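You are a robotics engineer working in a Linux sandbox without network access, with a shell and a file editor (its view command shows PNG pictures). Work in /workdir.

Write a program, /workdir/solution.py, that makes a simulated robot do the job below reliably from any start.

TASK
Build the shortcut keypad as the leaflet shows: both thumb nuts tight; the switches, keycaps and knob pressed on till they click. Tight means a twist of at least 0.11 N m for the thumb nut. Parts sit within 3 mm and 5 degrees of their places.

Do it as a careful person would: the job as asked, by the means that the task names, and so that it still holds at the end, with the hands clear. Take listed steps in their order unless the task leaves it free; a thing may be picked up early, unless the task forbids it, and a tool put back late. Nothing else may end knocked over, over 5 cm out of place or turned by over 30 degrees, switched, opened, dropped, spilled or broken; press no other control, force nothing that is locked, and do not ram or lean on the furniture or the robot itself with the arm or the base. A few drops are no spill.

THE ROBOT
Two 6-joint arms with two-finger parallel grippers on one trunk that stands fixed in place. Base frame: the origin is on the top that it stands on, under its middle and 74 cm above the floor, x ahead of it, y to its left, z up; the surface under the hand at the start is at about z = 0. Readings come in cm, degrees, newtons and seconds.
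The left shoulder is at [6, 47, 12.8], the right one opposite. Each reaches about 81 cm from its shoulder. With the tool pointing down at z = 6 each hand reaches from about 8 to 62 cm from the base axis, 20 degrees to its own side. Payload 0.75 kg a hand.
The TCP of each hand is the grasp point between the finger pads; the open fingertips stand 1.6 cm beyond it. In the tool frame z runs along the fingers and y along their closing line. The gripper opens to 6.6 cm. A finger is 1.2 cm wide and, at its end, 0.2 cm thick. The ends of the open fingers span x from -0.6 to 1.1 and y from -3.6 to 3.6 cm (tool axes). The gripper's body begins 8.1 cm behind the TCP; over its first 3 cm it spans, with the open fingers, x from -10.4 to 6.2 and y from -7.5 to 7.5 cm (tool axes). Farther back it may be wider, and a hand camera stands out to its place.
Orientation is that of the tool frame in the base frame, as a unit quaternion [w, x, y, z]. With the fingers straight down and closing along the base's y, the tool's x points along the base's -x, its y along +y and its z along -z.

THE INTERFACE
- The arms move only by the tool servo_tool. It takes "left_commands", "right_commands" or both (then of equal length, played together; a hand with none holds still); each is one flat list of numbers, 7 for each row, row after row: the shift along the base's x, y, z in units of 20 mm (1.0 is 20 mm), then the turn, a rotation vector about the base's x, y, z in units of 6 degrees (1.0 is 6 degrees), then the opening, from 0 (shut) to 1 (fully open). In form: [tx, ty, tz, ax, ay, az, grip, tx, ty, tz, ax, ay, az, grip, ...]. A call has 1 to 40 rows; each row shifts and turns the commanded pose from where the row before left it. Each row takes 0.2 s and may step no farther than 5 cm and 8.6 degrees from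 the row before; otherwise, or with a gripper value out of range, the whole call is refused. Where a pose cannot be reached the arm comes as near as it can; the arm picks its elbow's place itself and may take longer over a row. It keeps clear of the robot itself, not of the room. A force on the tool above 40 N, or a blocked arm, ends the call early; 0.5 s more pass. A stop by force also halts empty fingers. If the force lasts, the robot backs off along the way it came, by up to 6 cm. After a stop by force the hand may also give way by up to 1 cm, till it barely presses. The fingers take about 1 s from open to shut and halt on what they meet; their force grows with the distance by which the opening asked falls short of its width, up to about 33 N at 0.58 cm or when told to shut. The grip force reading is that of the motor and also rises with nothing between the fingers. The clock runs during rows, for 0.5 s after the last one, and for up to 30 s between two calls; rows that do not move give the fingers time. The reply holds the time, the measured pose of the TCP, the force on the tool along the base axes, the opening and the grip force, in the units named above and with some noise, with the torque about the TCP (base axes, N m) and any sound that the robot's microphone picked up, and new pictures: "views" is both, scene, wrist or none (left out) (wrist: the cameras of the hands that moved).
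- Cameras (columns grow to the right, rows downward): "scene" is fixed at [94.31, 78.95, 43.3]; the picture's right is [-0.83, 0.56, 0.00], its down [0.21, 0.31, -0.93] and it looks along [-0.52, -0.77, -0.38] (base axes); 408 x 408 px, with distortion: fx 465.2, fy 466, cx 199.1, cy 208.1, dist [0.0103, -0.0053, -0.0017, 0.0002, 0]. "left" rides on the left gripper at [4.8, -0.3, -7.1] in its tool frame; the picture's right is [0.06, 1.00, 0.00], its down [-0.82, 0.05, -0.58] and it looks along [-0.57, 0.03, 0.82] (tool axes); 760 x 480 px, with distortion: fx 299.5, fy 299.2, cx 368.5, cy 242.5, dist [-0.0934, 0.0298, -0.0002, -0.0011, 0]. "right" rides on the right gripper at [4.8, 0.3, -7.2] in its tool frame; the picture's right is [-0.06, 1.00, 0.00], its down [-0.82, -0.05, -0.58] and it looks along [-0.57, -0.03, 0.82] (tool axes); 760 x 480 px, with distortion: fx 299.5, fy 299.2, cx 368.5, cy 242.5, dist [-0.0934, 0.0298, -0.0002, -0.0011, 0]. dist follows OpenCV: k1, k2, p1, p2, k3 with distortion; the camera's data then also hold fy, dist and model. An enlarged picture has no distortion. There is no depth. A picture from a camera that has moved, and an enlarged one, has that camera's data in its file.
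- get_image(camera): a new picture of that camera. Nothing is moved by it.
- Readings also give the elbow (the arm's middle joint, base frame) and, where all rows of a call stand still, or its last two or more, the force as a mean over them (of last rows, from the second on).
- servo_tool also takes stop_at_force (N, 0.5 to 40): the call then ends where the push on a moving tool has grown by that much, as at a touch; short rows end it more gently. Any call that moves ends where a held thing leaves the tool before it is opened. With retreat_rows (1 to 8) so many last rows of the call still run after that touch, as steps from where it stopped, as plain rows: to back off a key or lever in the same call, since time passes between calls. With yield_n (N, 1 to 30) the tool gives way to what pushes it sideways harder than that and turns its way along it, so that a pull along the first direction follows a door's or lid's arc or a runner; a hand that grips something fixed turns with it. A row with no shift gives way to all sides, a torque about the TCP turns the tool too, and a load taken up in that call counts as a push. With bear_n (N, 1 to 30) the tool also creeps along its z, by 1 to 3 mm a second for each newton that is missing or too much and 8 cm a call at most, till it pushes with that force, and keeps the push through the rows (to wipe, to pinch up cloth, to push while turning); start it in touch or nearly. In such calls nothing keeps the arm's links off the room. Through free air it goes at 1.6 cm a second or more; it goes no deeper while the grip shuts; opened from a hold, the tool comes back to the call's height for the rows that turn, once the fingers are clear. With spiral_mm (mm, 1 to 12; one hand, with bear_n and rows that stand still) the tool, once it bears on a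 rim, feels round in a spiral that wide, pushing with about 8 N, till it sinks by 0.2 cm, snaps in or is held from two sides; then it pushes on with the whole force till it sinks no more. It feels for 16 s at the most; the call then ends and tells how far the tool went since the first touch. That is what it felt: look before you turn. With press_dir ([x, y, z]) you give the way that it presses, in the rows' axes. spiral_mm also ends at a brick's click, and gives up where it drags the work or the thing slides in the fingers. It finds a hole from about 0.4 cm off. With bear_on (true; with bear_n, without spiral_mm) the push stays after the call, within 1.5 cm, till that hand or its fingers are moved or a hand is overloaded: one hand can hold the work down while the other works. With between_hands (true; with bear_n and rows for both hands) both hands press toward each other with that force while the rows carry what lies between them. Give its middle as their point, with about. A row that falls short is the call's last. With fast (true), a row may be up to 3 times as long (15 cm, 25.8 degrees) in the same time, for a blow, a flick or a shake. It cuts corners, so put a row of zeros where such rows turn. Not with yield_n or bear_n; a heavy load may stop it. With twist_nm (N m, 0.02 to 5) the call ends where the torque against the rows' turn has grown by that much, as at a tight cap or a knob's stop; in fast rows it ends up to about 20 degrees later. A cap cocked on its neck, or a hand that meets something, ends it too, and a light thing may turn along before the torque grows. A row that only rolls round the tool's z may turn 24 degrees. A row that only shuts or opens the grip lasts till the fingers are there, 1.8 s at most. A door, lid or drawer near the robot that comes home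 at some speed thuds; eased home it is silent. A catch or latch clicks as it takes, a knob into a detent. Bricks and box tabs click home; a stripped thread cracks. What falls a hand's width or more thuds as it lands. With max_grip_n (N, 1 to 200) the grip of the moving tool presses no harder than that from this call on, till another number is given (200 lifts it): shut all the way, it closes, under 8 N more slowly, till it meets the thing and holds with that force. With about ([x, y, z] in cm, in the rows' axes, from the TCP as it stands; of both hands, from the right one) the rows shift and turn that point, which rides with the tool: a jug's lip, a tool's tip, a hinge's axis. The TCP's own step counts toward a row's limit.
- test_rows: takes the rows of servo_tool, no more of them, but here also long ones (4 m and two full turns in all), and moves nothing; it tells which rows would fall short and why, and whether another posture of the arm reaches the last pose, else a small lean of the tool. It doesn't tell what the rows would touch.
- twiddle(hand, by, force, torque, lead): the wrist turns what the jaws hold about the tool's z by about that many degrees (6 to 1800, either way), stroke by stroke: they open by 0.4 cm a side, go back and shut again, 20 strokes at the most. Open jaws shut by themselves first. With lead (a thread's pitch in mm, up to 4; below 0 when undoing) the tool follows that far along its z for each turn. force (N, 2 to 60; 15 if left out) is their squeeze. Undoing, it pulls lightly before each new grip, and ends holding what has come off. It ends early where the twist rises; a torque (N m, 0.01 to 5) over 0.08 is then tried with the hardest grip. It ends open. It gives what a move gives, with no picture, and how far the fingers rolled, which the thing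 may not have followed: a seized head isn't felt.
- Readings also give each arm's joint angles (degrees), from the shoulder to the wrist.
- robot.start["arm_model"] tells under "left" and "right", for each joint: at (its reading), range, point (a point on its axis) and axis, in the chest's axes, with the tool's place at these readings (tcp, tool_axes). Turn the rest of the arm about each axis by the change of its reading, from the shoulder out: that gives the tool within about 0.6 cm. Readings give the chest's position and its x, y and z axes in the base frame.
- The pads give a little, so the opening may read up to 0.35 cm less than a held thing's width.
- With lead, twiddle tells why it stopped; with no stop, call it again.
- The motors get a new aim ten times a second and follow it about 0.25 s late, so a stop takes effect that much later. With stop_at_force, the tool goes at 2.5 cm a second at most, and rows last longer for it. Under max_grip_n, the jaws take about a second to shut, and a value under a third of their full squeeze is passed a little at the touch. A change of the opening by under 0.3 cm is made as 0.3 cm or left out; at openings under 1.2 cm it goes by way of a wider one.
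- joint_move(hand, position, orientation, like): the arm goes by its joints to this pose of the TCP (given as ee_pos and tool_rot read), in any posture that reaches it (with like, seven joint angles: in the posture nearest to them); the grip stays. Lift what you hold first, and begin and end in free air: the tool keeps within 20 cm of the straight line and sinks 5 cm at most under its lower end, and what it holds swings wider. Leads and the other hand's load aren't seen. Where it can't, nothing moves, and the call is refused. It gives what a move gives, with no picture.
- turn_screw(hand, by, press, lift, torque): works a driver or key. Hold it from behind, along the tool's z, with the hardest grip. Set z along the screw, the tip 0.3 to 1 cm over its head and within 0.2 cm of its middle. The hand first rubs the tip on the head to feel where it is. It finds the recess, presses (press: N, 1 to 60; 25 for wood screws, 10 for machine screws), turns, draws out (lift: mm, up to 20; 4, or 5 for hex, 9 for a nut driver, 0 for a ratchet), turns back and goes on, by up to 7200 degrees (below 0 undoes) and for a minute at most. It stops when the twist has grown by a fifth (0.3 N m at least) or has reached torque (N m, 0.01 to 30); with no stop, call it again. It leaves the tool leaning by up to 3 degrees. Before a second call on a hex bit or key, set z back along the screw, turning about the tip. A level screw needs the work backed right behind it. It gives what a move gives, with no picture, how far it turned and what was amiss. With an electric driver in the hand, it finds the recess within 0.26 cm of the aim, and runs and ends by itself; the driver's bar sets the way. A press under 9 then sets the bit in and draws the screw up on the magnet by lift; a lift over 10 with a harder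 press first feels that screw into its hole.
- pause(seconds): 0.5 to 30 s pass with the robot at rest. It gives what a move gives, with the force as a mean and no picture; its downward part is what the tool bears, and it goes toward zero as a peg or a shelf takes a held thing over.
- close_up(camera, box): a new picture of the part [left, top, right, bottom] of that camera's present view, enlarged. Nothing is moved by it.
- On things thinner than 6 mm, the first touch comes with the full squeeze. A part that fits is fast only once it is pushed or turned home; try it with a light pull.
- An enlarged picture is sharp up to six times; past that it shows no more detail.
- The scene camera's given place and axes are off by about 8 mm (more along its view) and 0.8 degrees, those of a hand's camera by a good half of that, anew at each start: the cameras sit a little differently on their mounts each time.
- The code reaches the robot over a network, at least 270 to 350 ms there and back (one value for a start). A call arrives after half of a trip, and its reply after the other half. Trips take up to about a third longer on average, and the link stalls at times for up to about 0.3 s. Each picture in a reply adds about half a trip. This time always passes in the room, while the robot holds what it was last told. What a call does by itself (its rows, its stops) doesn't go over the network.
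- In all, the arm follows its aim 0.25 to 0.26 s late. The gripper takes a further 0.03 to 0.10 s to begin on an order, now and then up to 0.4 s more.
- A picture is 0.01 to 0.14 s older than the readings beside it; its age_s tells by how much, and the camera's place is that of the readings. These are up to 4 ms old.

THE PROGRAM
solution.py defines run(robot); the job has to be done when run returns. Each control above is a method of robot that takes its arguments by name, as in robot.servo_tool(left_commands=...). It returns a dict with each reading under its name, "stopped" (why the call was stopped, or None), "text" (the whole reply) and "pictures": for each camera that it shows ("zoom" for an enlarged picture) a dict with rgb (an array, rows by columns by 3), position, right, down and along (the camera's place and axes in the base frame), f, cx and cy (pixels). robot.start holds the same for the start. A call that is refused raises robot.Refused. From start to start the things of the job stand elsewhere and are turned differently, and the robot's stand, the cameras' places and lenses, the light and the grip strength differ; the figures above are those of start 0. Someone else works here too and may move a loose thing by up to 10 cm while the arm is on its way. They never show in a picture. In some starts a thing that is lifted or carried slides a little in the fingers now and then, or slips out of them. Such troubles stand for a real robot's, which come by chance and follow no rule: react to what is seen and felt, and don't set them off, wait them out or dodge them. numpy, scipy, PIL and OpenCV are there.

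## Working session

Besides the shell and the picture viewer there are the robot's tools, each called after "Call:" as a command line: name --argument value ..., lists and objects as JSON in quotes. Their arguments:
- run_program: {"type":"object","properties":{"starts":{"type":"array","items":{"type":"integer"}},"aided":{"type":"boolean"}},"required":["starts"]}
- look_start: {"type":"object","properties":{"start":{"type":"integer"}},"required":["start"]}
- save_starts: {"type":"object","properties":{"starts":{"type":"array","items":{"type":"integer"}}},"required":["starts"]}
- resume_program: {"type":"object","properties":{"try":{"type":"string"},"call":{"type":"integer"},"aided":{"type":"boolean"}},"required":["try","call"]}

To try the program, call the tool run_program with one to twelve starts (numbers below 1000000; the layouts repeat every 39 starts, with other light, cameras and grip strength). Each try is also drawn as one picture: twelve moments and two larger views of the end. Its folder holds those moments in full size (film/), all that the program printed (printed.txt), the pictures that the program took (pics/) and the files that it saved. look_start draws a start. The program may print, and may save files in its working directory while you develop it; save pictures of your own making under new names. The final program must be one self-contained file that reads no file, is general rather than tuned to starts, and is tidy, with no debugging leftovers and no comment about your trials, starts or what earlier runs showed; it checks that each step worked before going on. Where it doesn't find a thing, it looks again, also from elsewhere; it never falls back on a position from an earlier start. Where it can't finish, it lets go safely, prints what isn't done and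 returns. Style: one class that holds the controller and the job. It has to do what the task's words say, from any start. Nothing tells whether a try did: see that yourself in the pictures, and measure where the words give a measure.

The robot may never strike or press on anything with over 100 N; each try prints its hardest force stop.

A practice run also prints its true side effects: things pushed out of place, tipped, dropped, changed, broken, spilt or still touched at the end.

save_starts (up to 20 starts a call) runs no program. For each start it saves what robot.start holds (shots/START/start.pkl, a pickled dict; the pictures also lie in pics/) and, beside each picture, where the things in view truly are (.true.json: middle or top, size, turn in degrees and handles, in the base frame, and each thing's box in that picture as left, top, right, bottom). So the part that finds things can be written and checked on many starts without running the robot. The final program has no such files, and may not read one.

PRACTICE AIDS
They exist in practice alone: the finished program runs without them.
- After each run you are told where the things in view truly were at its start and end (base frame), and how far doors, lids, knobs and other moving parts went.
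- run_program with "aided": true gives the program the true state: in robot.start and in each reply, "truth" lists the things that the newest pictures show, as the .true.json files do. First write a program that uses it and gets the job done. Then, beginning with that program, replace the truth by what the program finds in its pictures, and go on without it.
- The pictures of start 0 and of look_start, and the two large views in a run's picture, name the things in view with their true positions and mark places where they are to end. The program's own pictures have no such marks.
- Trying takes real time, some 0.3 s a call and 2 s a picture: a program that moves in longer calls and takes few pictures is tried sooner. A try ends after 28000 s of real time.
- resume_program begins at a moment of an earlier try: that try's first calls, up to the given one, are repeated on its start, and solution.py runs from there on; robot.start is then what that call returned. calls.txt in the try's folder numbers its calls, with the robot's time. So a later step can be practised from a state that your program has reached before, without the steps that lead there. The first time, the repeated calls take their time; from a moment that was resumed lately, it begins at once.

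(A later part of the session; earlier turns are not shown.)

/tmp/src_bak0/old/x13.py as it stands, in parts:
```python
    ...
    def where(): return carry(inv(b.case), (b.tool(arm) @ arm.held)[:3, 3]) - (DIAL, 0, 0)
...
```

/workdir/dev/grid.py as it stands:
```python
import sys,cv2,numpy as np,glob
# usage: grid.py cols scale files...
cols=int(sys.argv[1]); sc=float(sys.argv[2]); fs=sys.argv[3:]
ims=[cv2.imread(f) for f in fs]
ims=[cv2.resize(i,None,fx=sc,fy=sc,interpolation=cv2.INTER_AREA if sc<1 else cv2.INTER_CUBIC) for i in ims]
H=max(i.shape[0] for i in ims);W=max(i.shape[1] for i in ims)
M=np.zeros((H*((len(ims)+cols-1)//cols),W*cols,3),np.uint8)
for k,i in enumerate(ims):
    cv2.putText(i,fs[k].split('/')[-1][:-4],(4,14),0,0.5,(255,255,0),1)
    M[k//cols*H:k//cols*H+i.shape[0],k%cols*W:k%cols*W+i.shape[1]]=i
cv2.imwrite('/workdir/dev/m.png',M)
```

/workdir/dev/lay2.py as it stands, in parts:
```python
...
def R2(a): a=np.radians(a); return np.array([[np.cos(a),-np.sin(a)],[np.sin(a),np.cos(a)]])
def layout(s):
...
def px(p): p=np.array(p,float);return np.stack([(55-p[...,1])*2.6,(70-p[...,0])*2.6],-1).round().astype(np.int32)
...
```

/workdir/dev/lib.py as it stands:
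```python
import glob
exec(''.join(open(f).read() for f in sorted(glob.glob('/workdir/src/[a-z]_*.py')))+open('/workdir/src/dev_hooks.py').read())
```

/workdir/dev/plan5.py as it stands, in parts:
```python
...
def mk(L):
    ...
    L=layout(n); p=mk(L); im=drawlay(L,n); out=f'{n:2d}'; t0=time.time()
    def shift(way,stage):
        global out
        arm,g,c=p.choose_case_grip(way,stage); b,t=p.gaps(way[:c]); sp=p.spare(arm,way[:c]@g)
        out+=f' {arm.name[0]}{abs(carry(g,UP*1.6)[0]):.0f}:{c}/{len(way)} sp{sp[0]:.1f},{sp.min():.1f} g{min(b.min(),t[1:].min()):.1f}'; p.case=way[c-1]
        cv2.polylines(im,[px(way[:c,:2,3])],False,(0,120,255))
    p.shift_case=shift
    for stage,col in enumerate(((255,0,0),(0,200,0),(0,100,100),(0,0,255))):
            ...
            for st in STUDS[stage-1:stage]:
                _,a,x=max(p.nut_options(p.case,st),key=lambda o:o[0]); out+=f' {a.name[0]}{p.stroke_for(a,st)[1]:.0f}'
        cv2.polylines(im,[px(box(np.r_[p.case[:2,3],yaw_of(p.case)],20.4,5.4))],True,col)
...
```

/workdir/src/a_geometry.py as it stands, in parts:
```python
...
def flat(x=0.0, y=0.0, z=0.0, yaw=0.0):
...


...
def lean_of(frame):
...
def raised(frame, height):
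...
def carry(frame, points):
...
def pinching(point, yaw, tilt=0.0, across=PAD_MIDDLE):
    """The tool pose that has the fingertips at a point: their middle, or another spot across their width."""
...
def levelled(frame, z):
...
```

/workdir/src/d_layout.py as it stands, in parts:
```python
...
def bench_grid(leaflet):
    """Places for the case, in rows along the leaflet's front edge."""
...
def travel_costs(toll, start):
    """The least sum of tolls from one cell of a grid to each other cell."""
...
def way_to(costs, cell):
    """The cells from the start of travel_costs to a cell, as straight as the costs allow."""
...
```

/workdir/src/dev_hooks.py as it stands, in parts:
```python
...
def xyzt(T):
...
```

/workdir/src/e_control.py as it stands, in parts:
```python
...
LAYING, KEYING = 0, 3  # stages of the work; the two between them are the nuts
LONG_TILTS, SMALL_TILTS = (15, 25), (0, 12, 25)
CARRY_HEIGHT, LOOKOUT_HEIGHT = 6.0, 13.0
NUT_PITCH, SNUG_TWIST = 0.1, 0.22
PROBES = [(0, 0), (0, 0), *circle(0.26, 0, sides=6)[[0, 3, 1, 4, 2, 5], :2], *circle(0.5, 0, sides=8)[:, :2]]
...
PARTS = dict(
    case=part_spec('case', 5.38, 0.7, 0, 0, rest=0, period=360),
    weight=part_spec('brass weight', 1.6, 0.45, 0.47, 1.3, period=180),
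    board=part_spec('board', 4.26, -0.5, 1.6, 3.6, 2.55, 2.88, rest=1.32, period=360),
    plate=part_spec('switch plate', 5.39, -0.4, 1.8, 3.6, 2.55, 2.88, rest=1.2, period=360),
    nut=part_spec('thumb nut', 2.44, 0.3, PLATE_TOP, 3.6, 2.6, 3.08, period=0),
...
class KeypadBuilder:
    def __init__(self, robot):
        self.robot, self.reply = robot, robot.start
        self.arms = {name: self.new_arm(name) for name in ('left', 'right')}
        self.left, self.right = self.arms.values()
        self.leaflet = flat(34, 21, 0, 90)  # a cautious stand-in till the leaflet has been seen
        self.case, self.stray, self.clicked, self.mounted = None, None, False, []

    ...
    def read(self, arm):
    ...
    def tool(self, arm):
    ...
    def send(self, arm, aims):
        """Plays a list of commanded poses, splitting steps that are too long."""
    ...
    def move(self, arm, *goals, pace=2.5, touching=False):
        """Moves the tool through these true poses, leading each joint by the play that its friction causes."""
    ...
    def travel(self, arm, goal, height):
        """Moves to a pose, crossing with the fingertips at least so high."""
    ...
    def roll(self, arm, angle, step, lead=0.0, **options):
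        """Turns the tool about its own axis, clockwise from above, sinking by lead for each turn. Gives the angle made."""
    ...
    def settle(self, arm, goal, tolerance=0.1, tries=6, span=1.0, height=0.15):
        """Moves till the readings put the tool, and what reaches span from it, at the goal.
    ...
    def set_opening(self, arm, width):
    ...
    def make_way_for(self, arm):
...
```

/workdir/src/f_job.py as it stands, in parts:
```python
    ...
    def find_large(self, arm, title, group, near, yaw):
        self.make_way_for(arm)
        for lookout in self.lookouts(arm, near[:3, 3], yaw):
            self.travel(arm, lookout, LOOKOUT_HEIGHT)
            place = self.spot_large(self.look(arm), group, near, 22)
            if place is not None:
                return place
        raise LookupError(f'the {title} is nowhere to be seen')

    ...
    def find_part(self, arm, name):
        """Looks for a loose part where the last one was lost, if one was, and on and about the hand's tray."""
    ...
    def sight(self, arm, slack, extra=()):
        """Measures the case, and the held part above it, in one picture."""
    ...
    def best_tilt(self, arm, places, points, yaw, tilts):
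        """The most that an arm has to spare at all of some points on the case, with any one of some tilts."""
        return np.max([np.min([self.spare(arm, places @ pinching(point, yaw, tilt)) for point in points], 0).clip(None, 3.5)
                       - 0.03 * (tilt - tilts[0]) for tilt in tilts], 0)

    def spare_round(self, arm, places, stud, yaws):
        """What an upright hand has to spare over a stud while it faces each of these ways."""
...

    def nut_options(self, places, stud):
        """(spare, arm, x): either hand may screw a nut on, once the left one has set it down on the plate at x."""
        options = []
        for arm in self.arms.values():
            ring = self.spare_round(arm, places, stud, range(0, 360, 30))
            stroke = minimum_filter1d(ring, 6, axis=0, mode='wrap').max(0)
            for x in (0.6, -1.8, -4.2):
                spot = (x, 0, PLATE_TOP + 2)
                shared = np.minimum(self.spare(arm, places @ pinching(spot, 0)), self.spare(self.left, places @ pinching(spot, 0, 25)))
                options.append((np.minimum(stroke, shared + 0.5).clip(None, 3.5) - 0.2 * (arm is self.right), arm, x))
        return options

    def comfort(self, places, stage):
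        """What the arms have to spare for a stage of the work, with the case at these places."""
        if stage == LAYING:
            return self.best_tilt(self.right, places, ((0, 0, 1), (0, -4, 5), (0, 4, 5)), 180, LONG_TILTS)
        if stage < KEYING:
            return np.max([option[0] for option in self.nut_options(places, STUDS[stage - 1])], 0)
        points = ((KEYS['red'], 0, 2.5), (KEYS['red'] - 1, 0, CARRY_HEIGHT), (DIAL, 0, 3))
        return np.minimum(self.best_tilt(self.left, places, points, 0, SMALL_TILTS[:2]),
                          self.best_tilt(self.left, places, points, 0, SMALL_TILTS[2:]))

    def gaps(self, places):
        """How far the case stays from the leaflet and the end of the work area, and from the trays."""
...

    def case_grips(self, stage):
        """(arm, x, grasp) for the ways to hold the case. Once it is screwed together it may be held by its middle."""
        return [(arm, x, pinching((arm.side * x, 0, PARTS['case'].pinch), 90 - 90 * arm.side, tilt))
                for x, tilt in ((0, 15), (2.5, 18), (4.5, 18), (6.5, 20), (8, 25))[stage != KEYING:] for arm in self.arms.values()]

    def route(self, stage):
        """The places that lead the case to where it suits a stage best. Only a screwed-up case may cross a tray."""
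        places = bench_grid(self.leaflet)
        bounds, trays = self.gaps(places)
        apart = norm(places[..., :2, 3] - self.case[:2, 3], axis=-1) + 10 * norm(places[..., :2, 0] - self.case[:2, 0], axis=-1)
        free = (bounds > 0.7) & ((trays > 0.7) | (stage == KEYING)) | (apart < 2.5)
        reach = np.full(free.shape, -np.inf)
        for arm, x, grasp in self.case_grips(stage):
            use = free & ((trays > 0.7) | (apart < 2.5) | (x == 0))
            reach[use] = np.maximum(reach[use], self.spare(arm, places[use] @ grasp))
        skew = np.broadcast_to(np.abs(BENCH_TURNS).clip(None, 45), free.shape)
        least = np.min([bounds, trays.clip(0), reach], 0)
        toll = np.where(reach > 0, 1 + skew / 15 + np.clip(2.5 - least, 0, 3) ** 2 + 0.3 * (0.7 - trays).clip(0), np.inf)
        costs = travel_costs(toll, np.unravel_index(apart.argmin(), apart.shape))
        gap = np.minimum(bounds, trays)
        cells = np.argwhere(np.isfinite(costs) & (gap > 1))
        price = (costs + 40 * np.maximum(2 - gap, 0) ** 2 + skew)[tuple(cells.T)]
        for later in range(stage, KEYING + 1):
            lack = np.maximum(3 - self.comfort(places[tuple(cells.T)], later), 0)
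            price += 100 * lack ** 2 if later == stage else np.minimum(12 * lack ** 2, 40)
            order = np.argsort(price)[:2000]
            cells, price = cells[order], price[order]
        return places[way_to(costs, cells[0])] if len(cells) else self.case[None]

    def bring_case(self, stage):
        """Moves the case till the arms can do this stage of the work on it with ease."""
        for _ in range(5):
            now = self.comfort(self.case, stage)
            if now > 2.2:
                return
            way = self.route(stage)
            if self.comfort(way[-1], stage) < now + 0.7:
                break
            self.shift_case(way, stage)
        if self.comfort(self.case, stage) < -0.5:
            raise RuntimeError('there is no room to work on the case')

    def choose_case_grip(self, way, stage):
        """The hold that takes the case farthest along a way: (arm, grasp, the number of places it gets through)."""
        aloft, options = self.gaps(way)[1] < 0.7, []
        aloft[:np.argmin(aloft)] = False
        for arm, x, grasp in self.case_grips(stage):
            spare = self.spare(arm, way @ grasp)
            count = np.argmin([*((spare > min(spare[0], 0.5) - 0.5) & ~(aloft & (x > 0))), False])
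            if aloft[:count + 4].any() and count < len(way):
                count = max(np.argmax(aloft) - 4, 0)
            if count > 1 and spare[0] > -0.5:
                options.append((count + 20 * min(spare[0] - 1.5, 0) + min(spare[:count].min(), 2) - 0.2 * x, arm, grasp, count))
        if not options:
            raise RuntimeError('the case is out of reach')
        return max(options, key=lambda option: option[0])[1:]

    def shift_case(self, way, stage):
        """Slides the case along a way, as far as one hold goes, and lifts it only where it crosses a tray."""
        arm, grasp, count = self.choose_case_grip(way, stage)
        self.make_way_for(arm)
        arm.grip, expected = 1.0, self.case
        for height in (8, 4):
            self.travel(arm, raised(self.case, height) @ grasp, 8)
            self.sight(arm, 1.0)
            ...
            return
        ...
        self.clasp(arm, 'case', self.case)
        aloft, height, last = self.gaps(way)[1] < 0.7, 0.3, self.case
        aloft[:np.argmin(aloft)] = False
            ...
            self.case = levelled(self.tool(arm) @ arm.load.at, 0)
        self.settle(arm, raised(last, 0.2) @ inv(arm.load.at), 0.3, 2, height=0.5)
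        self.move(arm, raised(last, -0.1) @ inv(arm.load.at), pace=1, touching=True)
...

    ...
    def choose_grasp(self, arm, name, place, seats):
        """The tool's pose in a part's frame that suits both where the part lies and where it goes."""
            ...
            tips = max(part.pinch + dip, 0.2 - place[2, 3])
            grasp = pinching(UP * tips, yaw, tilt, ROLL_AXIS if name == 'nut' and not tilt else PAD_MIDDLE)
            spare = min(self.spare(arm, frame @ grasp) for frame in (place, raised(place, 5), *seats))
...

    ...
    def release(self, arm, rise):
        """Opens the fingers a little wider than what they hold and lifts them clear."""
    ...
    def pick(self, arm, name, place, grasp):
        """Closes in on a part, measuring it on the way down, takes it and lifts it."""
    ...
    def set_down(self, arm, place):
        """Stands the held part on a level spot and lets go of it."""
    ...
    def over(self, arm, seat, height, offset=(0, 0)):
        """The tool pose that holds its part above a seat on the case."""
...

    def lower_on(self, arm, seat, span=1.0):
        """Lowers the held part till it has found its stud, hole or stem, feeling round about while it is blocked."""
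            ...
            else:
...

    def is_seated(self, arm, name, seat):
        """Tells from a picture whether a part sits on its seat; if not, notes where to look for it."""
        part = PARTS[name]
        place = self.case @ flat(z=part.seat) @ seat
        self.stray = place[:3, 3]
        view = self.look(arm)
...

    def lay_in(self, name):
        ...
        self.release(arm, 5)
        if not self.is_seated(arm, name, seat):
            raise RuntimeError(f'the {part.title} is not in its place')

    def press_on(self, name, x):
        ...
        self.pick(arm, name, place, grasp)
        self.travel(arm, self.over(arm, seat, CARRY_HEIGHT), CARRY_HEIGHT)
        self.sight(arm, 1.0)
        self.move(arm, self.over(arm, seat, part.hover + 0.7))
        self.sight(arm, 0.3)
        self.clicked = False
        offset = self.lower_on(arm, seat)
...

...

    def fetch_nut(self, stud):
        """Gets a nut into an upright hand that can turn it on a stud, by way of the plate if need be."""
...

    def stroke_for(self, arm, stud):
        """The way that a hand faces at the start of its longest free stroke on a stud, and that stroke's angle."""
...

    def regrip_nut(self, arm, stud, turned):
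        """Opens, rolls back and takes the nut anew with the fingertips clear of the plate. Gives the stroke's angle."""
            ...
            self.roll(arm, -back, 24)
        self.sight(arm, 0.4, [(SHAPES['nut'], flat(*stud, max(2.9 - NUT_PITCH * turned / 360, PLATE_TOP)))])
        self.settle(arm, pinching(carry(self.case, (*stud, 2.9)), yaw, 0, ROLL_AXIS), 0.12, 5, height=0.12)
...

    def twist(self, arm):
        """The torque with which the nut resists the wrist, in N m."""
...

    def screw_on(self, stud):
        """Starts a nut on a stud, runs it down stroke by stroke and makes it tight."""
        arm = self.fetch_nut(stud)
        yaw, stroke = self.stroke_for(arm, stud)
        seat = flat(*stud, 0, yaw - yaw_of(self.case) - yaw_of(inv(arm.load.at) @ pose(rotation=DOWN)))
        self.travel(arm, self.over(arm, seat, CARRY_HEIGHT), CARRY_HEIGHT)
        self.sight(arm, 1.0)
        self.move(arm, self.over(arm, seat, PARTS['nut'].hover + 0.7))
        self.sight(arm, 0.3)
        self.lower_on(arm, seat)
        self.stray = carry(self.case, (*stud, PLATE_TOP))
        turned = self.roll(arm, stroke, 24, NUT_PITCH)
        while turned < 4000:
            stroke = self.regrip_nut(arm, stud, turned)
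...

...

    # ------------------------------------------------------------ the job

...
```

```bash
cd /workdir
python3 - <<'E'
p='src/f_job.py'; s=open(p).read()
def between(a,b,new):
    global s
    i=s.index(a); j=s.index(b,i); s=s[:i]+new+s[j:]
between("    def nut_options","    def comfort",'''    def nut_options(self, places, stud):
        """(spare, the hand that turns the nut, x): with an x, the left hand passes the nut on by way of the plate there."""
        def placing(arm, point, tilt):
            return self.spare(arm, places @ pinching((*point, PLATE_TOP + 2), 0, tilt)) + 0.5

        strokes = {name: minimum_filter1d(self.spare_round(arm, places, stud, range(0, 360, 30)), 6, axis=0, mode='wrap').max(0)
                   for name, arm in self.arms.items()}
        direct = placing(self.left, stud, SMALL_TILTS[-1])
        options = [(np.minimum(strokes[name], direct).clip(None, 3.5) - 0.1 * (arm is self.right), arm, None)
                   for name, arm in self.arms.items()]
        for x in (3.0, 0.6, -1.8, -4.2):
            passed = [placing(self.left, (x, 0), SMALL_TILTS[-1]), placing(self.right, (x, 0), 0), placing(self.right, stud, 0)]
            options.append((np.min([strokes['right'], *passed], 0).clip(None, 3.5) - 0.5, self.right, x))
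        return options

''')
between("    def case_grips","    def bring_case",'''    def case_grips(self, stage):
        """(arm, x, grasp) for the ways to hold the case. Once it is screwed together the left hand may lift it by its middle."""
        holds = [(arm, x, tilt) for arm in self.arms.values() for x, tilt in ((2.5, 18), (4.5, 18), (6.5, 20), (8, 25))]
        holds += [(self.left, 0, tilt) for tilt in LONG_TILTS if stage == KEYING]
        return [(arm, x, pinching((arm.side * x, 0, PARTS['case'].pinch), 90 - 90 * arm.side, tilt)) for arm, x, tilt in holds]

    def route(self, stage):
        """The places that lead the case to where it suits a stage best, and at which of them it has to be aloft."""
        places = bench_grid(self.leaflet)
        bounds, trays = self.gaps(places)
        apart = norm(places[..., :2, 3] - self.case[:2, 3], axis=-1) + 10 * norm(places[..., :2, 0] - self.case[:2, 0], axis=-1)
        start = np.unravel_index(apart.argmin(), apart.shape)
        aloft, reach = trays < min(0.7, trays[start]), np.full(apart.shape, -np.inf)
        for arm, x, grasp in self.case_grips(stage):
            free = (bounds >= min(0.7, bounds[start])) & (~aloft | (x == 0))
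            reach[free] = np.maximum(reach[free], self.spare(arm, places[free] @ grasp))
        skew, gap = np.abs(BENCH_TURNS).clip(None, 45), np.minimum(bounds, trays)
        cramp = np.clip(2.5 - np.min([bounds, trays.clip(0), reach], 0), 0, 3)
        costs = travel_costs(np.where(reach > 0, 1 + skew / 15 + cramp ** 2 - 0.3 * trays.clip(None, 0), np.inf), start)
        cells = np.argwhere(np.isfinite(costs) & (gap > 1) | (costs == 0))
        price = (costs + 40 * np.maximum(2 - gap, 0) ** 2 + skew)[tuple(cells.T)]
        for later in range(stage, KEYING + 1):
            lack = np.maximum(3 - self.comfort(places[tuple(cells.T)], later), 0)
            price += 100 * lack ** 2 if later == stage else np.minimum(12 * lack ** 2, 40)
            order = np.argsort(price)[:2000]
            cells, price = cells[order], price[order]
        way = way_to(costs, cells[0])
        return places[way], aloft[way]

''')
s=s.replace('''            way = self.route(stage)
''','''            way, aloft = self.route(stage)
''').replace("self.shift_case(way, stage)","self.shift_case(*self.choose_leg(way, aloft, stage))")
between("    def choose_case_grip","        self.make_way_for(arm)\n        arm.grip, expected",'''    def choose_leg(self, way, aloft, stage):
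        """The hold that takes the case farthest along a way: (arm, grasp, the places it gets through, how high)."""
        options = []
        for arm, x, grasp in self.case_grips(stage):
            spare = self.spare(arm, way @ grasp)
            count = np.argmin([*((spare > min(spare[0] - 0.5, 0)) & (~aloft | (x == 0))), False])
            count = np.flatnonzero(~aloft[:count]).max(initial=0) + 1
            if count > 2 and spare[0] > -0.5:
                merit = count + 60 * min(spare[0] - 1.2, 0) + min(spare[:count].min(), 2) - 0.2 * x - 0.05 * lean_of(grasp)
                options.append((merit, arm, grasp, way[:count], 3.5 if aloft[:count].any() else 0.3))
        if not options:
            raise RuntimeError('the case is out of reach')
        return max(options, key=lambda option: option[0])[1:]

    def shift_case(self, arm, grasp, way, height):
        """Slides or carries the case along a way."""
''')
between("        aloft, height, last =","        self.settle(arm, raised(last, 0.2)",'''        self.settle(arm, raised(self.case, height) @ inv(arm.load.at), 0.4, 3, height=0.5)
        for last in way[::-1][:-1:6][::-1]:
            self.move(arm, raised(last, height) @ inv(arm.load.at), pace=1.5)
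            self.case = levelled(self.tool(arm) @ arm.load.at, 0)
''')
between("    def fetch_nut","    def stroke_for",'''    def start_nut(self, stud, x):
        """Sets a nut on a stud, where its thread catches. With an x, the left hand passes it to the right one there."""
        arm, seat = self.left, flat(*stud)
        place = self.find_part(arm, 'nut')
        spot = seat if x is None else flat(x)
        self.pick(arm, 'nut', place, self.choose_grasp(arm, 'nut', place, [self.case @ raised(spot, z) for z in (3, CARRY_HEIGHT)]))
        if x is not None:
            self.travel(arm, self.over(arm, spot, CARRY_HEIGHT - 1), CARRY_HEIGHT)
            self.sight(arm, 1.0)
            self.set_down(arm, self.case @ raised(spot, PLATE_TOP))
            self.stray = carry(self.case, (x, 0, PLATE_TOP))
            arm, grasp = self.right, pinching(UP * 0.5, 0)
            self.make_way_for(arm)
            self.travel(arm, self.case @ raised(spot, PLATE_TOP + 5) @ grasp, CARRY_HEIGHT + 2)
            self.sight(arm, 1.0, [(SHAPES['nut'], raised(spot, PLATE_TOP))])
            self.pick(arm, 'nut', self.case @ raised(spot, PLATE_TOP), grasp)
            self.stray = None
        self.bring_over(arm, seat)
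        self.lower_on(arm, seat)
        self.release(arm, 4)
        if not self.is_seated(arm, 'nut', seat, THREAD_START):
            raise RuntimeError('the thumb nut has not caught on its stud')

''')
between("    def screw_on","        while turned < 4000",'''    def screw_on(self, stud):
        """Starts a nut on a stud, runs it down stroke by stroke and makes it tight."""
        _, arm, x = max(self.nut_options(self.case, stud), key=lambda option: option[0])
        if stud not in self.started:
            self.start_nut(stud, x)
            self.started[stud] = 0.0
        self.make_way_for(arm)
        arm.grip = 3.6 / FULL_OPENING
        self.travel(arm, pinching(carry(self.case, (*stud, 6.5)), self.stroke_for(arm, stud)[0], 0, ROLL_AXIS), CARRY_HEIGHT + 1)
        self.sight(arm, 1.0, [self.nut_on(stud)])
''')
between("        while turned < 4000","    # ------------------------------------------------------------ the job",'''        while self.started[stud] < 4000:
            stroke = self.regrip_nut(arm, stud)
            near_end = self.started[stud] + stroke > 1750
            self.started[stud] += self.roll(arm, stroke, 8 if near_end else 24, NUT_PITCH, twist_nm=0.1 if near_end else 0.16)
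            if self.reply['stopped'] and self.snug_up(arm, stud):
                self.set_opening(arm, 4)
                self.move(arm, raised(self.tool(arm), 4))
                if not self.is_seated(arm, 'nut', flat(*stud), PLATE_TOP):
                    raise RuntimeError('the thumb nut is not down on the plate')
                return
        raise RuntimeError('the thumb nut does not get tight')

    def snug_up(self, arm, stud):
        """Turns a nut on in small steps while bearing down on it. Tells whether it then resists with enough twist."""
        self.regrip_nut(arm, stud)
        self.send(arm, [raised(arm.aim, -0.35)])
        twists = []
        for _ in range(9):
            self.started[stud] += self.roll(arm, 4, 4)
            twists.append(self.twist(arm))
            if len(twists) > 1 and np.mean(twists[-2:]) > SNUG_TWIST:
                break
        self.send(arm, [raised(arm.aim, 0.35)])
        return np.mean(twists[-2:]) > SNUG_TWIST - 0.04

''')
s=s.replace('''    def regrip_nut(self, arm, stud, turned):''','''    def nut_on(self, stud):
        """A started nut in the case's frame, as far down as its turns have brought it."""
        return SHAPES['nut'], flat(*stud, max(THREAD_START - NUT_PITCH * self.started[stud] / 360, PLATE_TOP))

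    def regrip_nut(self, arm, stud):''')
s=s.replace("""[(SHAPES['nut'], flat(*stud, max(2.9 - NUT_PITCH * turned / 360, PLATE_TOP)))])""","[self.nut_on(stud)])")
s=s.replace('''    def is_seated(self, arm, name, seat):
        """Tells from a picture whether a part sits on its seat; if not, notes where to look for it."""
        part = PARTS[name]
        place = self.case @ flat(z=part.seat) @ seat
''','''    def is_seated(self, arm, name, seat, height):
        """Tells from a picture whether a part sits so high on its seat; if not, notes where to look for it."""
        part = PARTS[name]
        place = self.case @ raised(seat, height)
''').replace("            place = self.case @ flat(z=part.seat) @ seat","            place = self.case @ raised(seat, height)")
s=s.replace("self.is_seated(arm, name, seat)","self.is_seated(arm, name, seat, part.seat)")
s=s.replace('''        self.travel(arm, self.over(arm, seat, CARRY_HEIGHT), CARRY_HEIGHT)
        self.sight(arm, 1.0)
        self.move(arm, self.over(arm, seat, part.hover + 0.7))
        self.sight(arm, 0.3)
        self.clicked''','''        self.bring_over(arm, seat)
        self.clicked''')
s=s.replace('''    def lower_on(self''','''    def bring_over(self, arm, seat):
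        """Carries a small part to just above its seat, measuring both on the way down."""
        self.travel(arm, self.over(arm, seat, CARRY_HEIGHT), CARRY_HEIGHT)
        self.sight(arm, 1.0)
        self.move(arm, self.over(arm, seat, PARTS[arm.load.name].hover + 0.7))
        self.sight(arm, 0.3)

    def lower_on(self''')
s=s.replace("ROLL_AXIS if name == 'nut' and not tilt else PAD_MIDDLE)",")").replace("yaw, tilt, )","yaw, tilt)")
open(p,'w').write(s)
p='src/e_control.py'; s=open(p).read()
s=s.replace("NUT_PITCH, SNUG_TWIST = 0.1, 0.22","THREAD_START, NUT_PITCH, SNUG_TWIST = 2.93, 0.1, 0.22")
s=s.replace("self.case, self.stray, self.clicked, self.mounted = None, None, False, []","self.case, self.stray, self.clicked = None, None, False\n        self.mounted, self.started = [], {}")
open(p,'w').write(s)
p='dev/plan5.py'; s=open(p).read()
a=s.index("    def shift("); b=s.index("    p.shift_case")
s=s[:a]+'''    def shift(arm,g,way,h):
        global out
        b,t=p.gaps(way); sp=p.spare(arm,way@g)
        out+=f' {arm.name[0]}{abs(carry(g,UP*1.6)[0]):.0f}{"^"*(h>1)}:{len(way)} sp{sp[0]:.1f},{sp.min():.1f} g{min(b.min(),t[1:].min()):.1f}'; p.case=way[-1]
        cv2.polylines(im,[px(way[:,:2,3])],False,(0,120,255))
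'''+s[b:]
s=s.replace("{p.stroke_for(a,st)[1]:.0f}'","{p.stroke_for(a,st)[1]:.0f}'+('' if x is None else f'@{x}')")
open(p,'w').write(s)
E
cd dev; (python3 plan5.py a $(seq 0 19) > /tmp/o1 2>&1 &  python3 plan5.py a $(seq 20 38) >/tmp/o2 2>&1; wait); cat /tmp/o1 /tmp/o2; python3 grid.py 7 1 $(for i in $(seq 0 38); do printf "/tmp/lay%02d.png " $i; done)
```

```text
 0 | l3:19 sp2.2,2.2 g1.6 c3.0 | c3.5 l300 | l3:16 sp2.9,2.9 g2.5 c3.2 l260 | c3.5 3s
 1 | c3.0 | c3.0 l300 | l3:23 sp3.9,3.9 g2.1 c3.4 r300 | c3.1 2s
 2 | r3:25 sp2.8,2.8 g2.5 c3.0 | c3.5 l300 | c2.3 r300@-1.8 | l0:11 sp4.7,2.0 g1.8 c2.9 3s
 3 | c2.9 | r3:35 sp6.6,2.1 g1.9 c3.0 l260 | c2.9 r220 | c2.9 2s
 4 | c3.2 | r3:23 sp7.4,3.4 g2.5 c3.2 l260 | c3.0 r250@0.6 | l0^:60 sp3.4,0.0 g-9.5 c3.4 3s
 5 | l3:25 sp4.4,3.3 g2.6 c3.0 | c3.5 l300 | c3.4 r300 |the case is out of reach c2.1 3s
 6 | r7:26 sp1.2,1.2 g3.1 c3.1 | c2.8 l300 | l3:5 sp4.0,2.7 g2.5 c2.9 r250@0.6 | l0:19 sp2.7,0.7 g1.2 c3.2 5s
 7 | c2.4 | r3:27 sp7.2,2.7 g2.0 c3.5 l240 | c3.4 r240 | c3.0 2s
 8 | c2.7 | r3:29 sp6.3,2.7 g1.8 c3.5 l240 | c3.4 r240 | c2.7 2s
 9 | l8:31 sp3.5,3.2 g2.7 c3.5 | c3.5 l300 | c2.9 r300@-1.8 | l0:11 sp2.0,2.0 g3.1 c3.1 3s
10 | l3:24 sp6.5,5.4 g1.9 c3.2 | c3.5 l300 | l3:6 sp5.4,2.7 g2.5 c3.3 r240 | c2.6 3s
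11 | r3:25 sp3.0,3.0 g2.5 c3.0 | c3.5 l300 | c2.8 r300@-1.8 | l0:11 sp1.7,1.7 g2.4 c3.1 3s
12 | l7:26 sp2.8,2.8 g1.8 c2.4 | c3.5 l300 | c2.5 r300 | l0:6 sp6.3,3.7 g1.9 c2.9 3s
13 | c3.2 | r3:25 sp5.4,4.1 g2.2 c3.2 l300 | c3.0 r300@0.6 | l0^:61 sp3.6,0.0 g-9.8 c1.5 5s
14 | r5:25 sp1.9,1.9 g2.5 c3.5 | c3.5 l300 | c2.9 r300@-1.8 | l0^:63 sp3.5,0.0 g-9.8 c2.0 5s
15 | l3:21 sp4.1,4.1 g2.5 c2.6 | c3.5 l300 | c3.4 r300 | c2.3 2s
16 | r3:18 sp4.2,4.2 g1.4 c2.7 | c2.5 l250 | c1.7 r300@-1.8 |the case is out of reach c-6.8 5s
17 | l3:24 sp2.9,2.4 g2.3 c3.2 | c3.5 l300 | c2.7 r300@-4.2 | l0:7 sp3.4,2.1 g2.0 c2.8 3s
18 | l5:29 sp2.1,2.1 g2.1 c3.1 | c3.5 l300 | c3.4 r300 | c3.1 2s
19 | r3:27 sp5.0,4.5 g2.3 c3.0 | c2.9 l300 | r3:6 sp5.4,2.7 g2.5 c3.0 r250@3.0 | l0:21 sp1.3,0.7 g0.8 c3.2 5s
20 | r3:23 sp4.5,4.5 g2.4 c3.1 | c3.1 l300 | l3:5 sp4.2,2.7 g2.5 c2.9 r250@-1.8 | l0^:54 sp2.0,0.1 g-8.1 c3.5 5s
21 | r3:16 sp4.1,4.1 g2.7 c3.5 | c2.8 l300 | c3.0 r300@0.6 | l0:20 sp3.9,2.0 g2.0 c2.9 4s
22 | r3:28 sp5.0,3.9 g2.3 c3.2 | c3.5 l300 | c2.8 r300@-4.2 | l0:8 sp3.8,3.8 g2.8 c3.1 3s
23 | r3:22 sp5.6,5.6 g2.1 c3.5 | c3.5 l300 | c2.9 r300@-1.8 | l0:9 sp2.4,2.4 g1.8 c3.1 3s
24 | c3.2 | r3:29 sp6.7,2.7 g2.0 c3.5 l240 | c3.4 r250 | c3.0 2s
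25 | l3:22 sp7.2,4.7 g2.3 c3.0 | c3.5 l300 | c2.2 r300@-4.2 | l0:9 sp2.4,2.4 g2.3 c3.1 3s
26 | r3:24 sp3.7,3.1 g2.6 c3.2 | c3.5 l300 | l3:15 sp5.3,2.7 g2.5 c3.0 l230 | c3.5 3s
27 | l3:30 sp2.0,2.0 g2.5 c3.0 | c3.5 l300 | c3.4 r300 | c3.1 2s
28 | l3:22 sp4.0,4.0 g1.2 c1.5 | c3.5 l300 | c2.8 r240 | l0:3 sp5.6,4.7 g2.0 c3.0 5s
29 | r8:26 sp1.3,1.3 g2.3 c2.8 | c3.5 l300 | c3.4 r300 | c3.0 2s
30 | r3:25 sp2.6,2.6 g2.1 c3.5 | c3.5 l300 | c2.8 r300@-1.8 | l0:14 sp4.8,4.0 g2.0 c3.1 4s
31 | c2.4 | r8:38 sp7.6,0.0 g1.8 c3.5 l230 | c2.5 l220 | c3.2 2s
32 | l7:24 sp2.4,2.4 g2.6 c2.9 | c3.5 l300 | c3.4 r270 | c2.3 2s
33 | r3:28 sp6.0,3.2 g2.1 c2.6 | c3.5 l300 | c3.4 r300 | c2.9 2s
34 | l3:30 sp2.4,2.4 g1.9 c3.1 | c3.5 l300 | c3.4 r300 | c3.0 2s
35 | r3:19 sp3.1,3.1 g2.2 c3.1 | c2.5 l300 | l3:24 sp1.9,1.7 g1.8 c3.5 l300 | c2.7 3s
36 | r3:23 sp4.6,4.6 g2.1 c3.5 | c3.5 l300 | c2.8 r300@-1.8 | l0:13 sp4.9,3.4 g2.0 c3.0 3s
37 | r3:20 sp4.9,4.3 g2.4 c3.2 | c3.5 l300 | c2.8 r300@-1.8 | l0:13 sp1.9,1.9 g1.8 c3.1 3s
38 | c3.2 | r3:25 sp5.7,4.1 g2.2 c3.0 l300 | c3.0 r300@0.6 | l0:13 sp4.2,1.4 g1.3 c2.9 3s
```

View /workdir/dev/m.png

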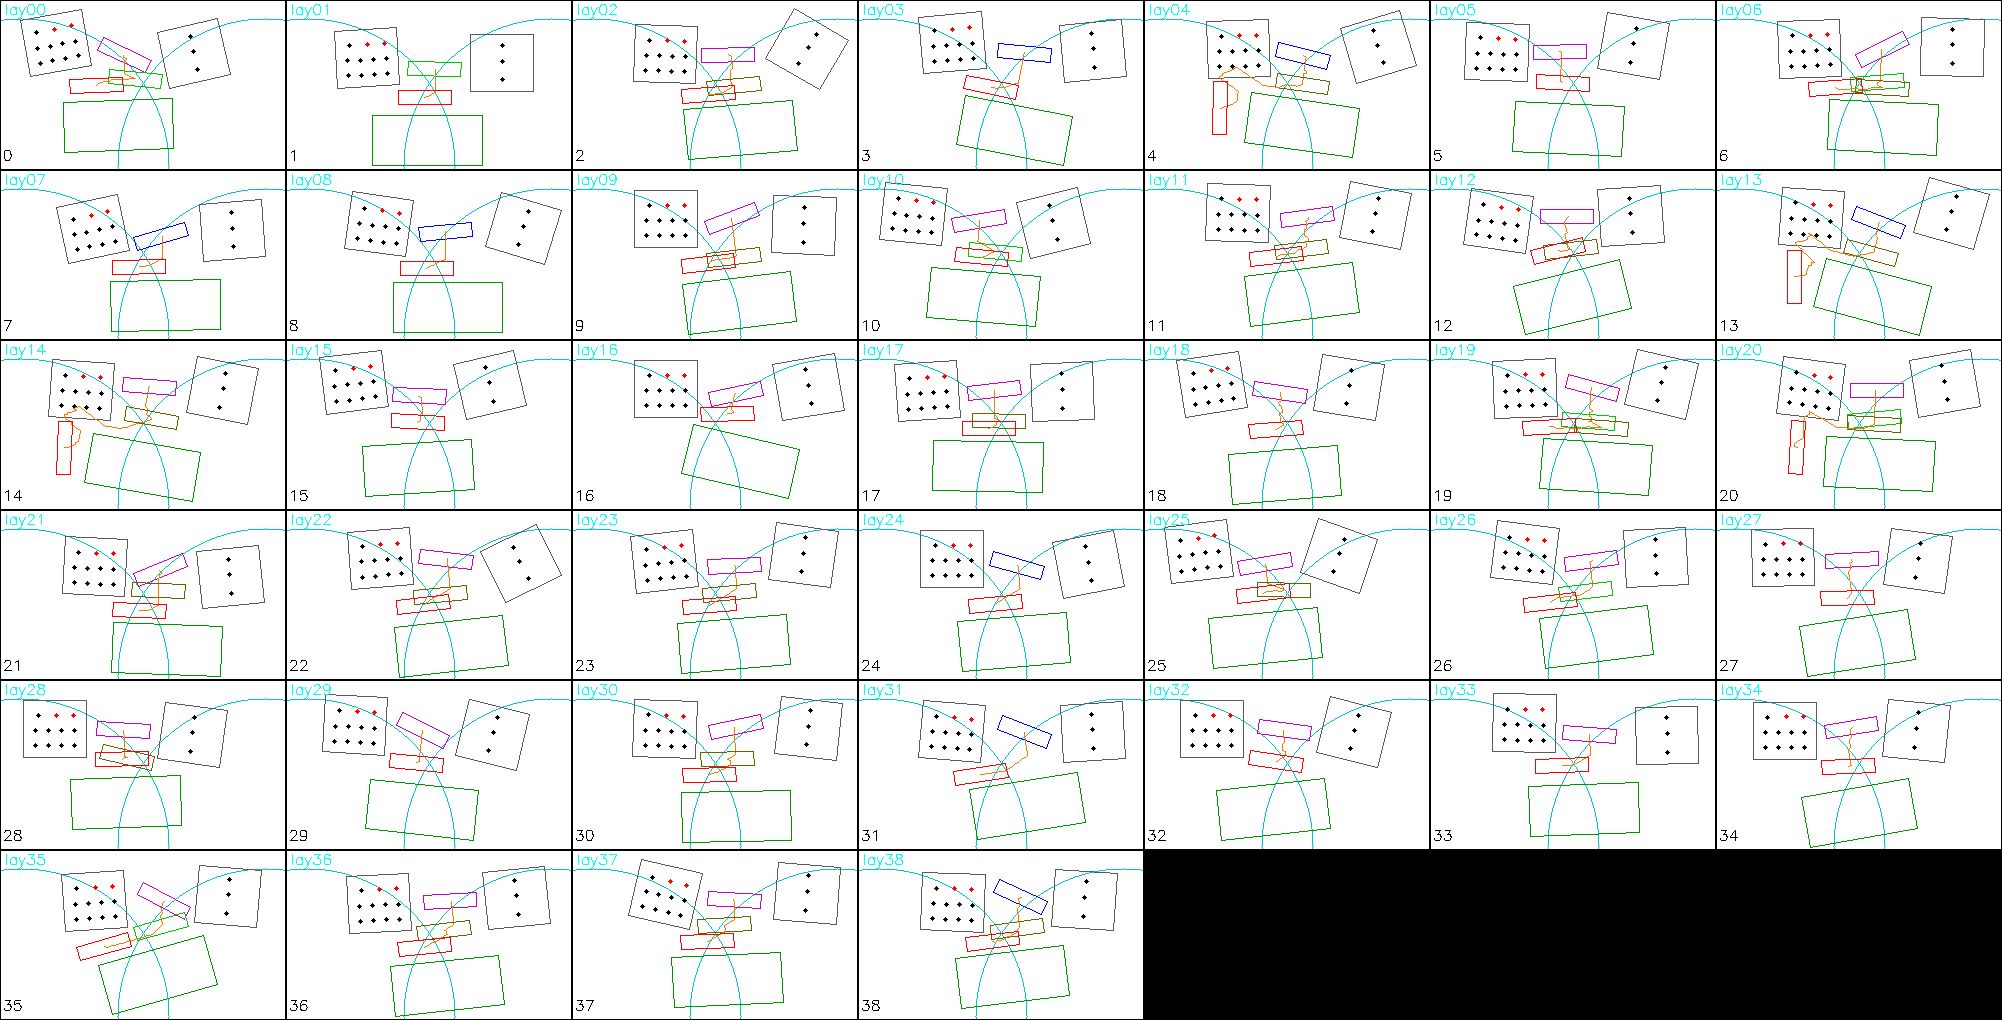

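```bash
cd /workdir; python3 - <<'E'
p='src/f_job.py'; s=open(p).read()
s=s.replace('''        cramp = np.clip(2.5 - np.min([bounds, trays.clip(0), reach], 0), 0, 3)
        costs = travel_costs(np.where(reach > 0, 1 + skew / 15 + cramp ** 2 - 0.3 * trays.clip(None, 0), np.inf), start)
''','''        cramp = (np.clip(2.5 - np.array([bounds, trays, reach]), 0, 2.5) ** 2).sum(0) - 0.3 * trays.clip(None, 0)
        costs = travel_costs(np.where(reach > -0.5, 1 + skew / 15 + cramp, np.inf), start)
''')
s=s.replace('''            if self.comfort(way[-1], stage) < now + 0.7:
                break
            self.shift_case(*self.choose_leg(way, aloft, stage))
''','''            leg = self.choose_leg(way, aloft, stage)
            if leg is None or self.comfort(way[-1], stage) < now + 0.7:
                break
            self.shift_case(*leg)
''')
s=s.replace('''        if not options:
            raise RuntimeError('the case is out of reach')
        return max(options, key=lambda option: option[0])[1:]
''','''        return max(options, key=lambda option: option[0])[1:] if options else None
''').replace("min(spare[0] - 0.5, 0))","min(spare[0] - 0.5, -0.5))").replace("if count > 2 and","if count > 1 and")
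open(p,'w').write(s)
E
cd dev; (python3 plan5.py a 5 16 4 > /tmp/o1 2>&1 &  python3 plan5.py a 13 14 20 31 >/tmp/o2 2>&1; wait); cat /tmp/o1 /tmp/o2
cat > plan6.py <<'E'
from lib import *
from lay2 import layout,R2,drawlay,px,box
import sys
src=open('plan5.py').read(); exec(src[src.index('def mk'):src.index('ims=[]')])
L=layout(16); p=mk(L); p.case=p.route(0)[0][-1]
way,al=p.route(3)
for w,a in list(zip(way,al))[:25]: print(xyzt(w)[[0,1,5]],a,np.array(p.gaps(w)),np.array([p.spare(arm,w@g) for arm,x,g in p.case_grips(3)]))
E
python3 plan6.py
```

```text
 5 | l3:25 sp4.4,3.3 g2.6 c3.0 | c3.5 l300 | c3.4 r300 | l0:2 sp6.1,5.4 g2.6 c3.1 3s
16 | r3:4 sp4.2,4.2 g4.1 c3.2 | r3:23 sp6.8,2.1 g1.7 c2.6 l250 | c1.4 r230@-1.8 | l0:2 sp2.0,2.0 g0.9there is no room to work on the case c-4.5 9s
 4 | c3.2 | r3:23 sp7.4,3.4 g2.5 c3.2 l260 | c3.0 r250@0.6 | l0^:60 sp3.4,2.4 g-9.7 c3.4 3s
13 | c3.2 | r3:25 sp5.4,4.1 g2.2 c3.2 l300 | c3.0 r300@0.6 | l0^:61 sp3.6,1.5 g-9.9 c1.5 6s
14 | r5:25 sp1.9,1.9 g2.5 c3.5 | c3.5 l300 | c2.9 r300@-1.8 | l0^:62 sp1.6,1.6 g-9.8 c2.0 5s
20 | r3:23 sp4.5,4.5 g2.4 c3.1 | c3.1 l300 | l3:5 sp4.2,2.7 g2.5 c2.9 r250@-1.8 | l0^:54 sp2.0,2.0 g-8.9 c3.5 5s
31 | c2.4 | r8:36 sp7.6,0.0 g1.7 c3.5 l230 | c2.5 l220 | c3.2 2s
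[50.29 -7.68 77.  ] False [11.85  4.13] [-6.19 -5.18 -3.85 -2.34  6.84  8.3  10.26 11.34 -8.15 -6.1 ]
[49.81 -7.56 77.  ] False [11.4   4.02] [-5.77 -4.75 -3.42 -1.89  7.17  8.64 10.25 11.2  -7.74 -5.68]
[49.32 -7.45 77.  ] False [10.96  3.9 ] [-5.35 -4.32 -2.98 -1.44  7.49  8.97 10.11 11.06 -7.33 -5.26]
[48.83 -7.34 77.  ] False [10.51  3.79] [-4.93 -3.89 -2.54 -0.99  7.81  9.24  9.97 10.92 -6.92 -4.84]
[48.57 -6.25 77.  ] False [10.07  2.7 ] [-3.98 -2.97 -1.64 -0.12  7.37  8.74  9.55 10.47 -5.95 -3.89]
[48.31 -5.16 84.5 ] False [8.46 1.75] [-2.04 -0.81  0.83  2.73  6.08  7.42  9.2  11.28 -4.38 -1.95]
[48.04 -4.08 92.  ] False [6.91 0.79] [-0.2   1.23  3.15  5.41  4.68  5.82  7.33  9.06 -2.88 -0.11]
[47.78 -2.99 99.5 ] True [ 5.44 -0.52] [ 1.52  3.13  5.3   7.02  3.18  4.12  5.33  6.69 -1.45  1.61]
[47.52 -1.9  92.  ] True [ 6.13 -1.38] [ 1.68  3.08  4.95  7.15  3.72  4.92  6.52  8.36 -0.96  1.77]
[47.26 -0.82 92.  ] True [ 5.97 -2.47] [ 2.61  3.99  5.84  7.82  3.21  4.44  6.08  7.97 -0.01  2.7 ]
[47.    0.27 84.5 ] True [ 6.64 -3.68] [2.59 3.74 5.24 6.98 3.56 4.89 6.53 8.34 0.38 2.69]
[46.73  1.36 77.  ] True [ 6.95 -4.9 ] [2.45 3.33 4.47 5.73 2.7  3.94 5.53 7.31 0.69 2.56]
[46.47  2.44 77.  ] True [ 6.5  -5.68] [3.34 4.2  5.3  6.53 1.98 3.22 4.83 6.62 1.61 3.45]
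[46.21  3.53 77.  ] True [ 6.06 -5.86] [4.22 5.06 6.13 7.31 1.26 2.49 4.12 5.93 2.53 4.34]
[45.95  4.62 77.  ] True [ 5.61 -6.95] [5.09 5.91 6.94 8.08 0.54 1.77 3.4  5.23 3.44 5.21]
[45.68  5.7  77.  ] True [ 5.17 -8.04] [ 5.96  6.74  7.75  8.84 -0.17  1.05  2.67  4.51  4.34  6.08]
[45.42  6.79 77.  ] True [ 4.72 -9.12] [ 6.81  7.57  8.54  9.58 -0.97  0.34  1.94  3.79  5.24  6.06]
[45.16  7.88 77.  ] True [ 4.28 -9.63] [ 7.45  8.39  9.32 10.31 -1.91 -0.35  1.21  3.07  5.62  5.62]
[44.9   8.97 77.  ] True [ 3.83 -9.37] [ 8.08  9.19 10.08 11.03 -3.12 -1.11  0.49  2.34  5.58  5.6 ]
[44.63 10.05 77.  ] True [ 3.39 -9.11] [ 8.96  9.99 10.83 11.73 -4.66 -1.98 -0.2   1.6   5.95  5.99]
[44.37 11.14 77.  ] True [ 2.94 -8.85] [10.01 10.77 11.57 12.41 -5.1  -3.02 -0.88  0.87  6.67  6.72]
[44.11 12.23 77.  ] True [ 2.49 -8.59] [10.92 11.54 12.29 13.07 -5.53 -4.52 -1.62  0.15  7.66  7.72]
[43.85 13.31 84.5 ] True [ 2.73 -7.06] [11.71 13.68 14.75 15.91 -5.45 -4.91 -2.37 -0.04  8.2   8.26]
[43.59 14.4  84.5 ] True [ 2.42 -6.71] [13.09 14.42 15.45 16.55 -5.87 -5.34 -3.64 -0.72  9.47  9.54]
[43.32 15.49 84.5 ] True [ 2.17 -6.38] [14.38 15.15 16.13 17.17 -6.28 -5.76 -5.09 -1.48 10.84 10.91]
```

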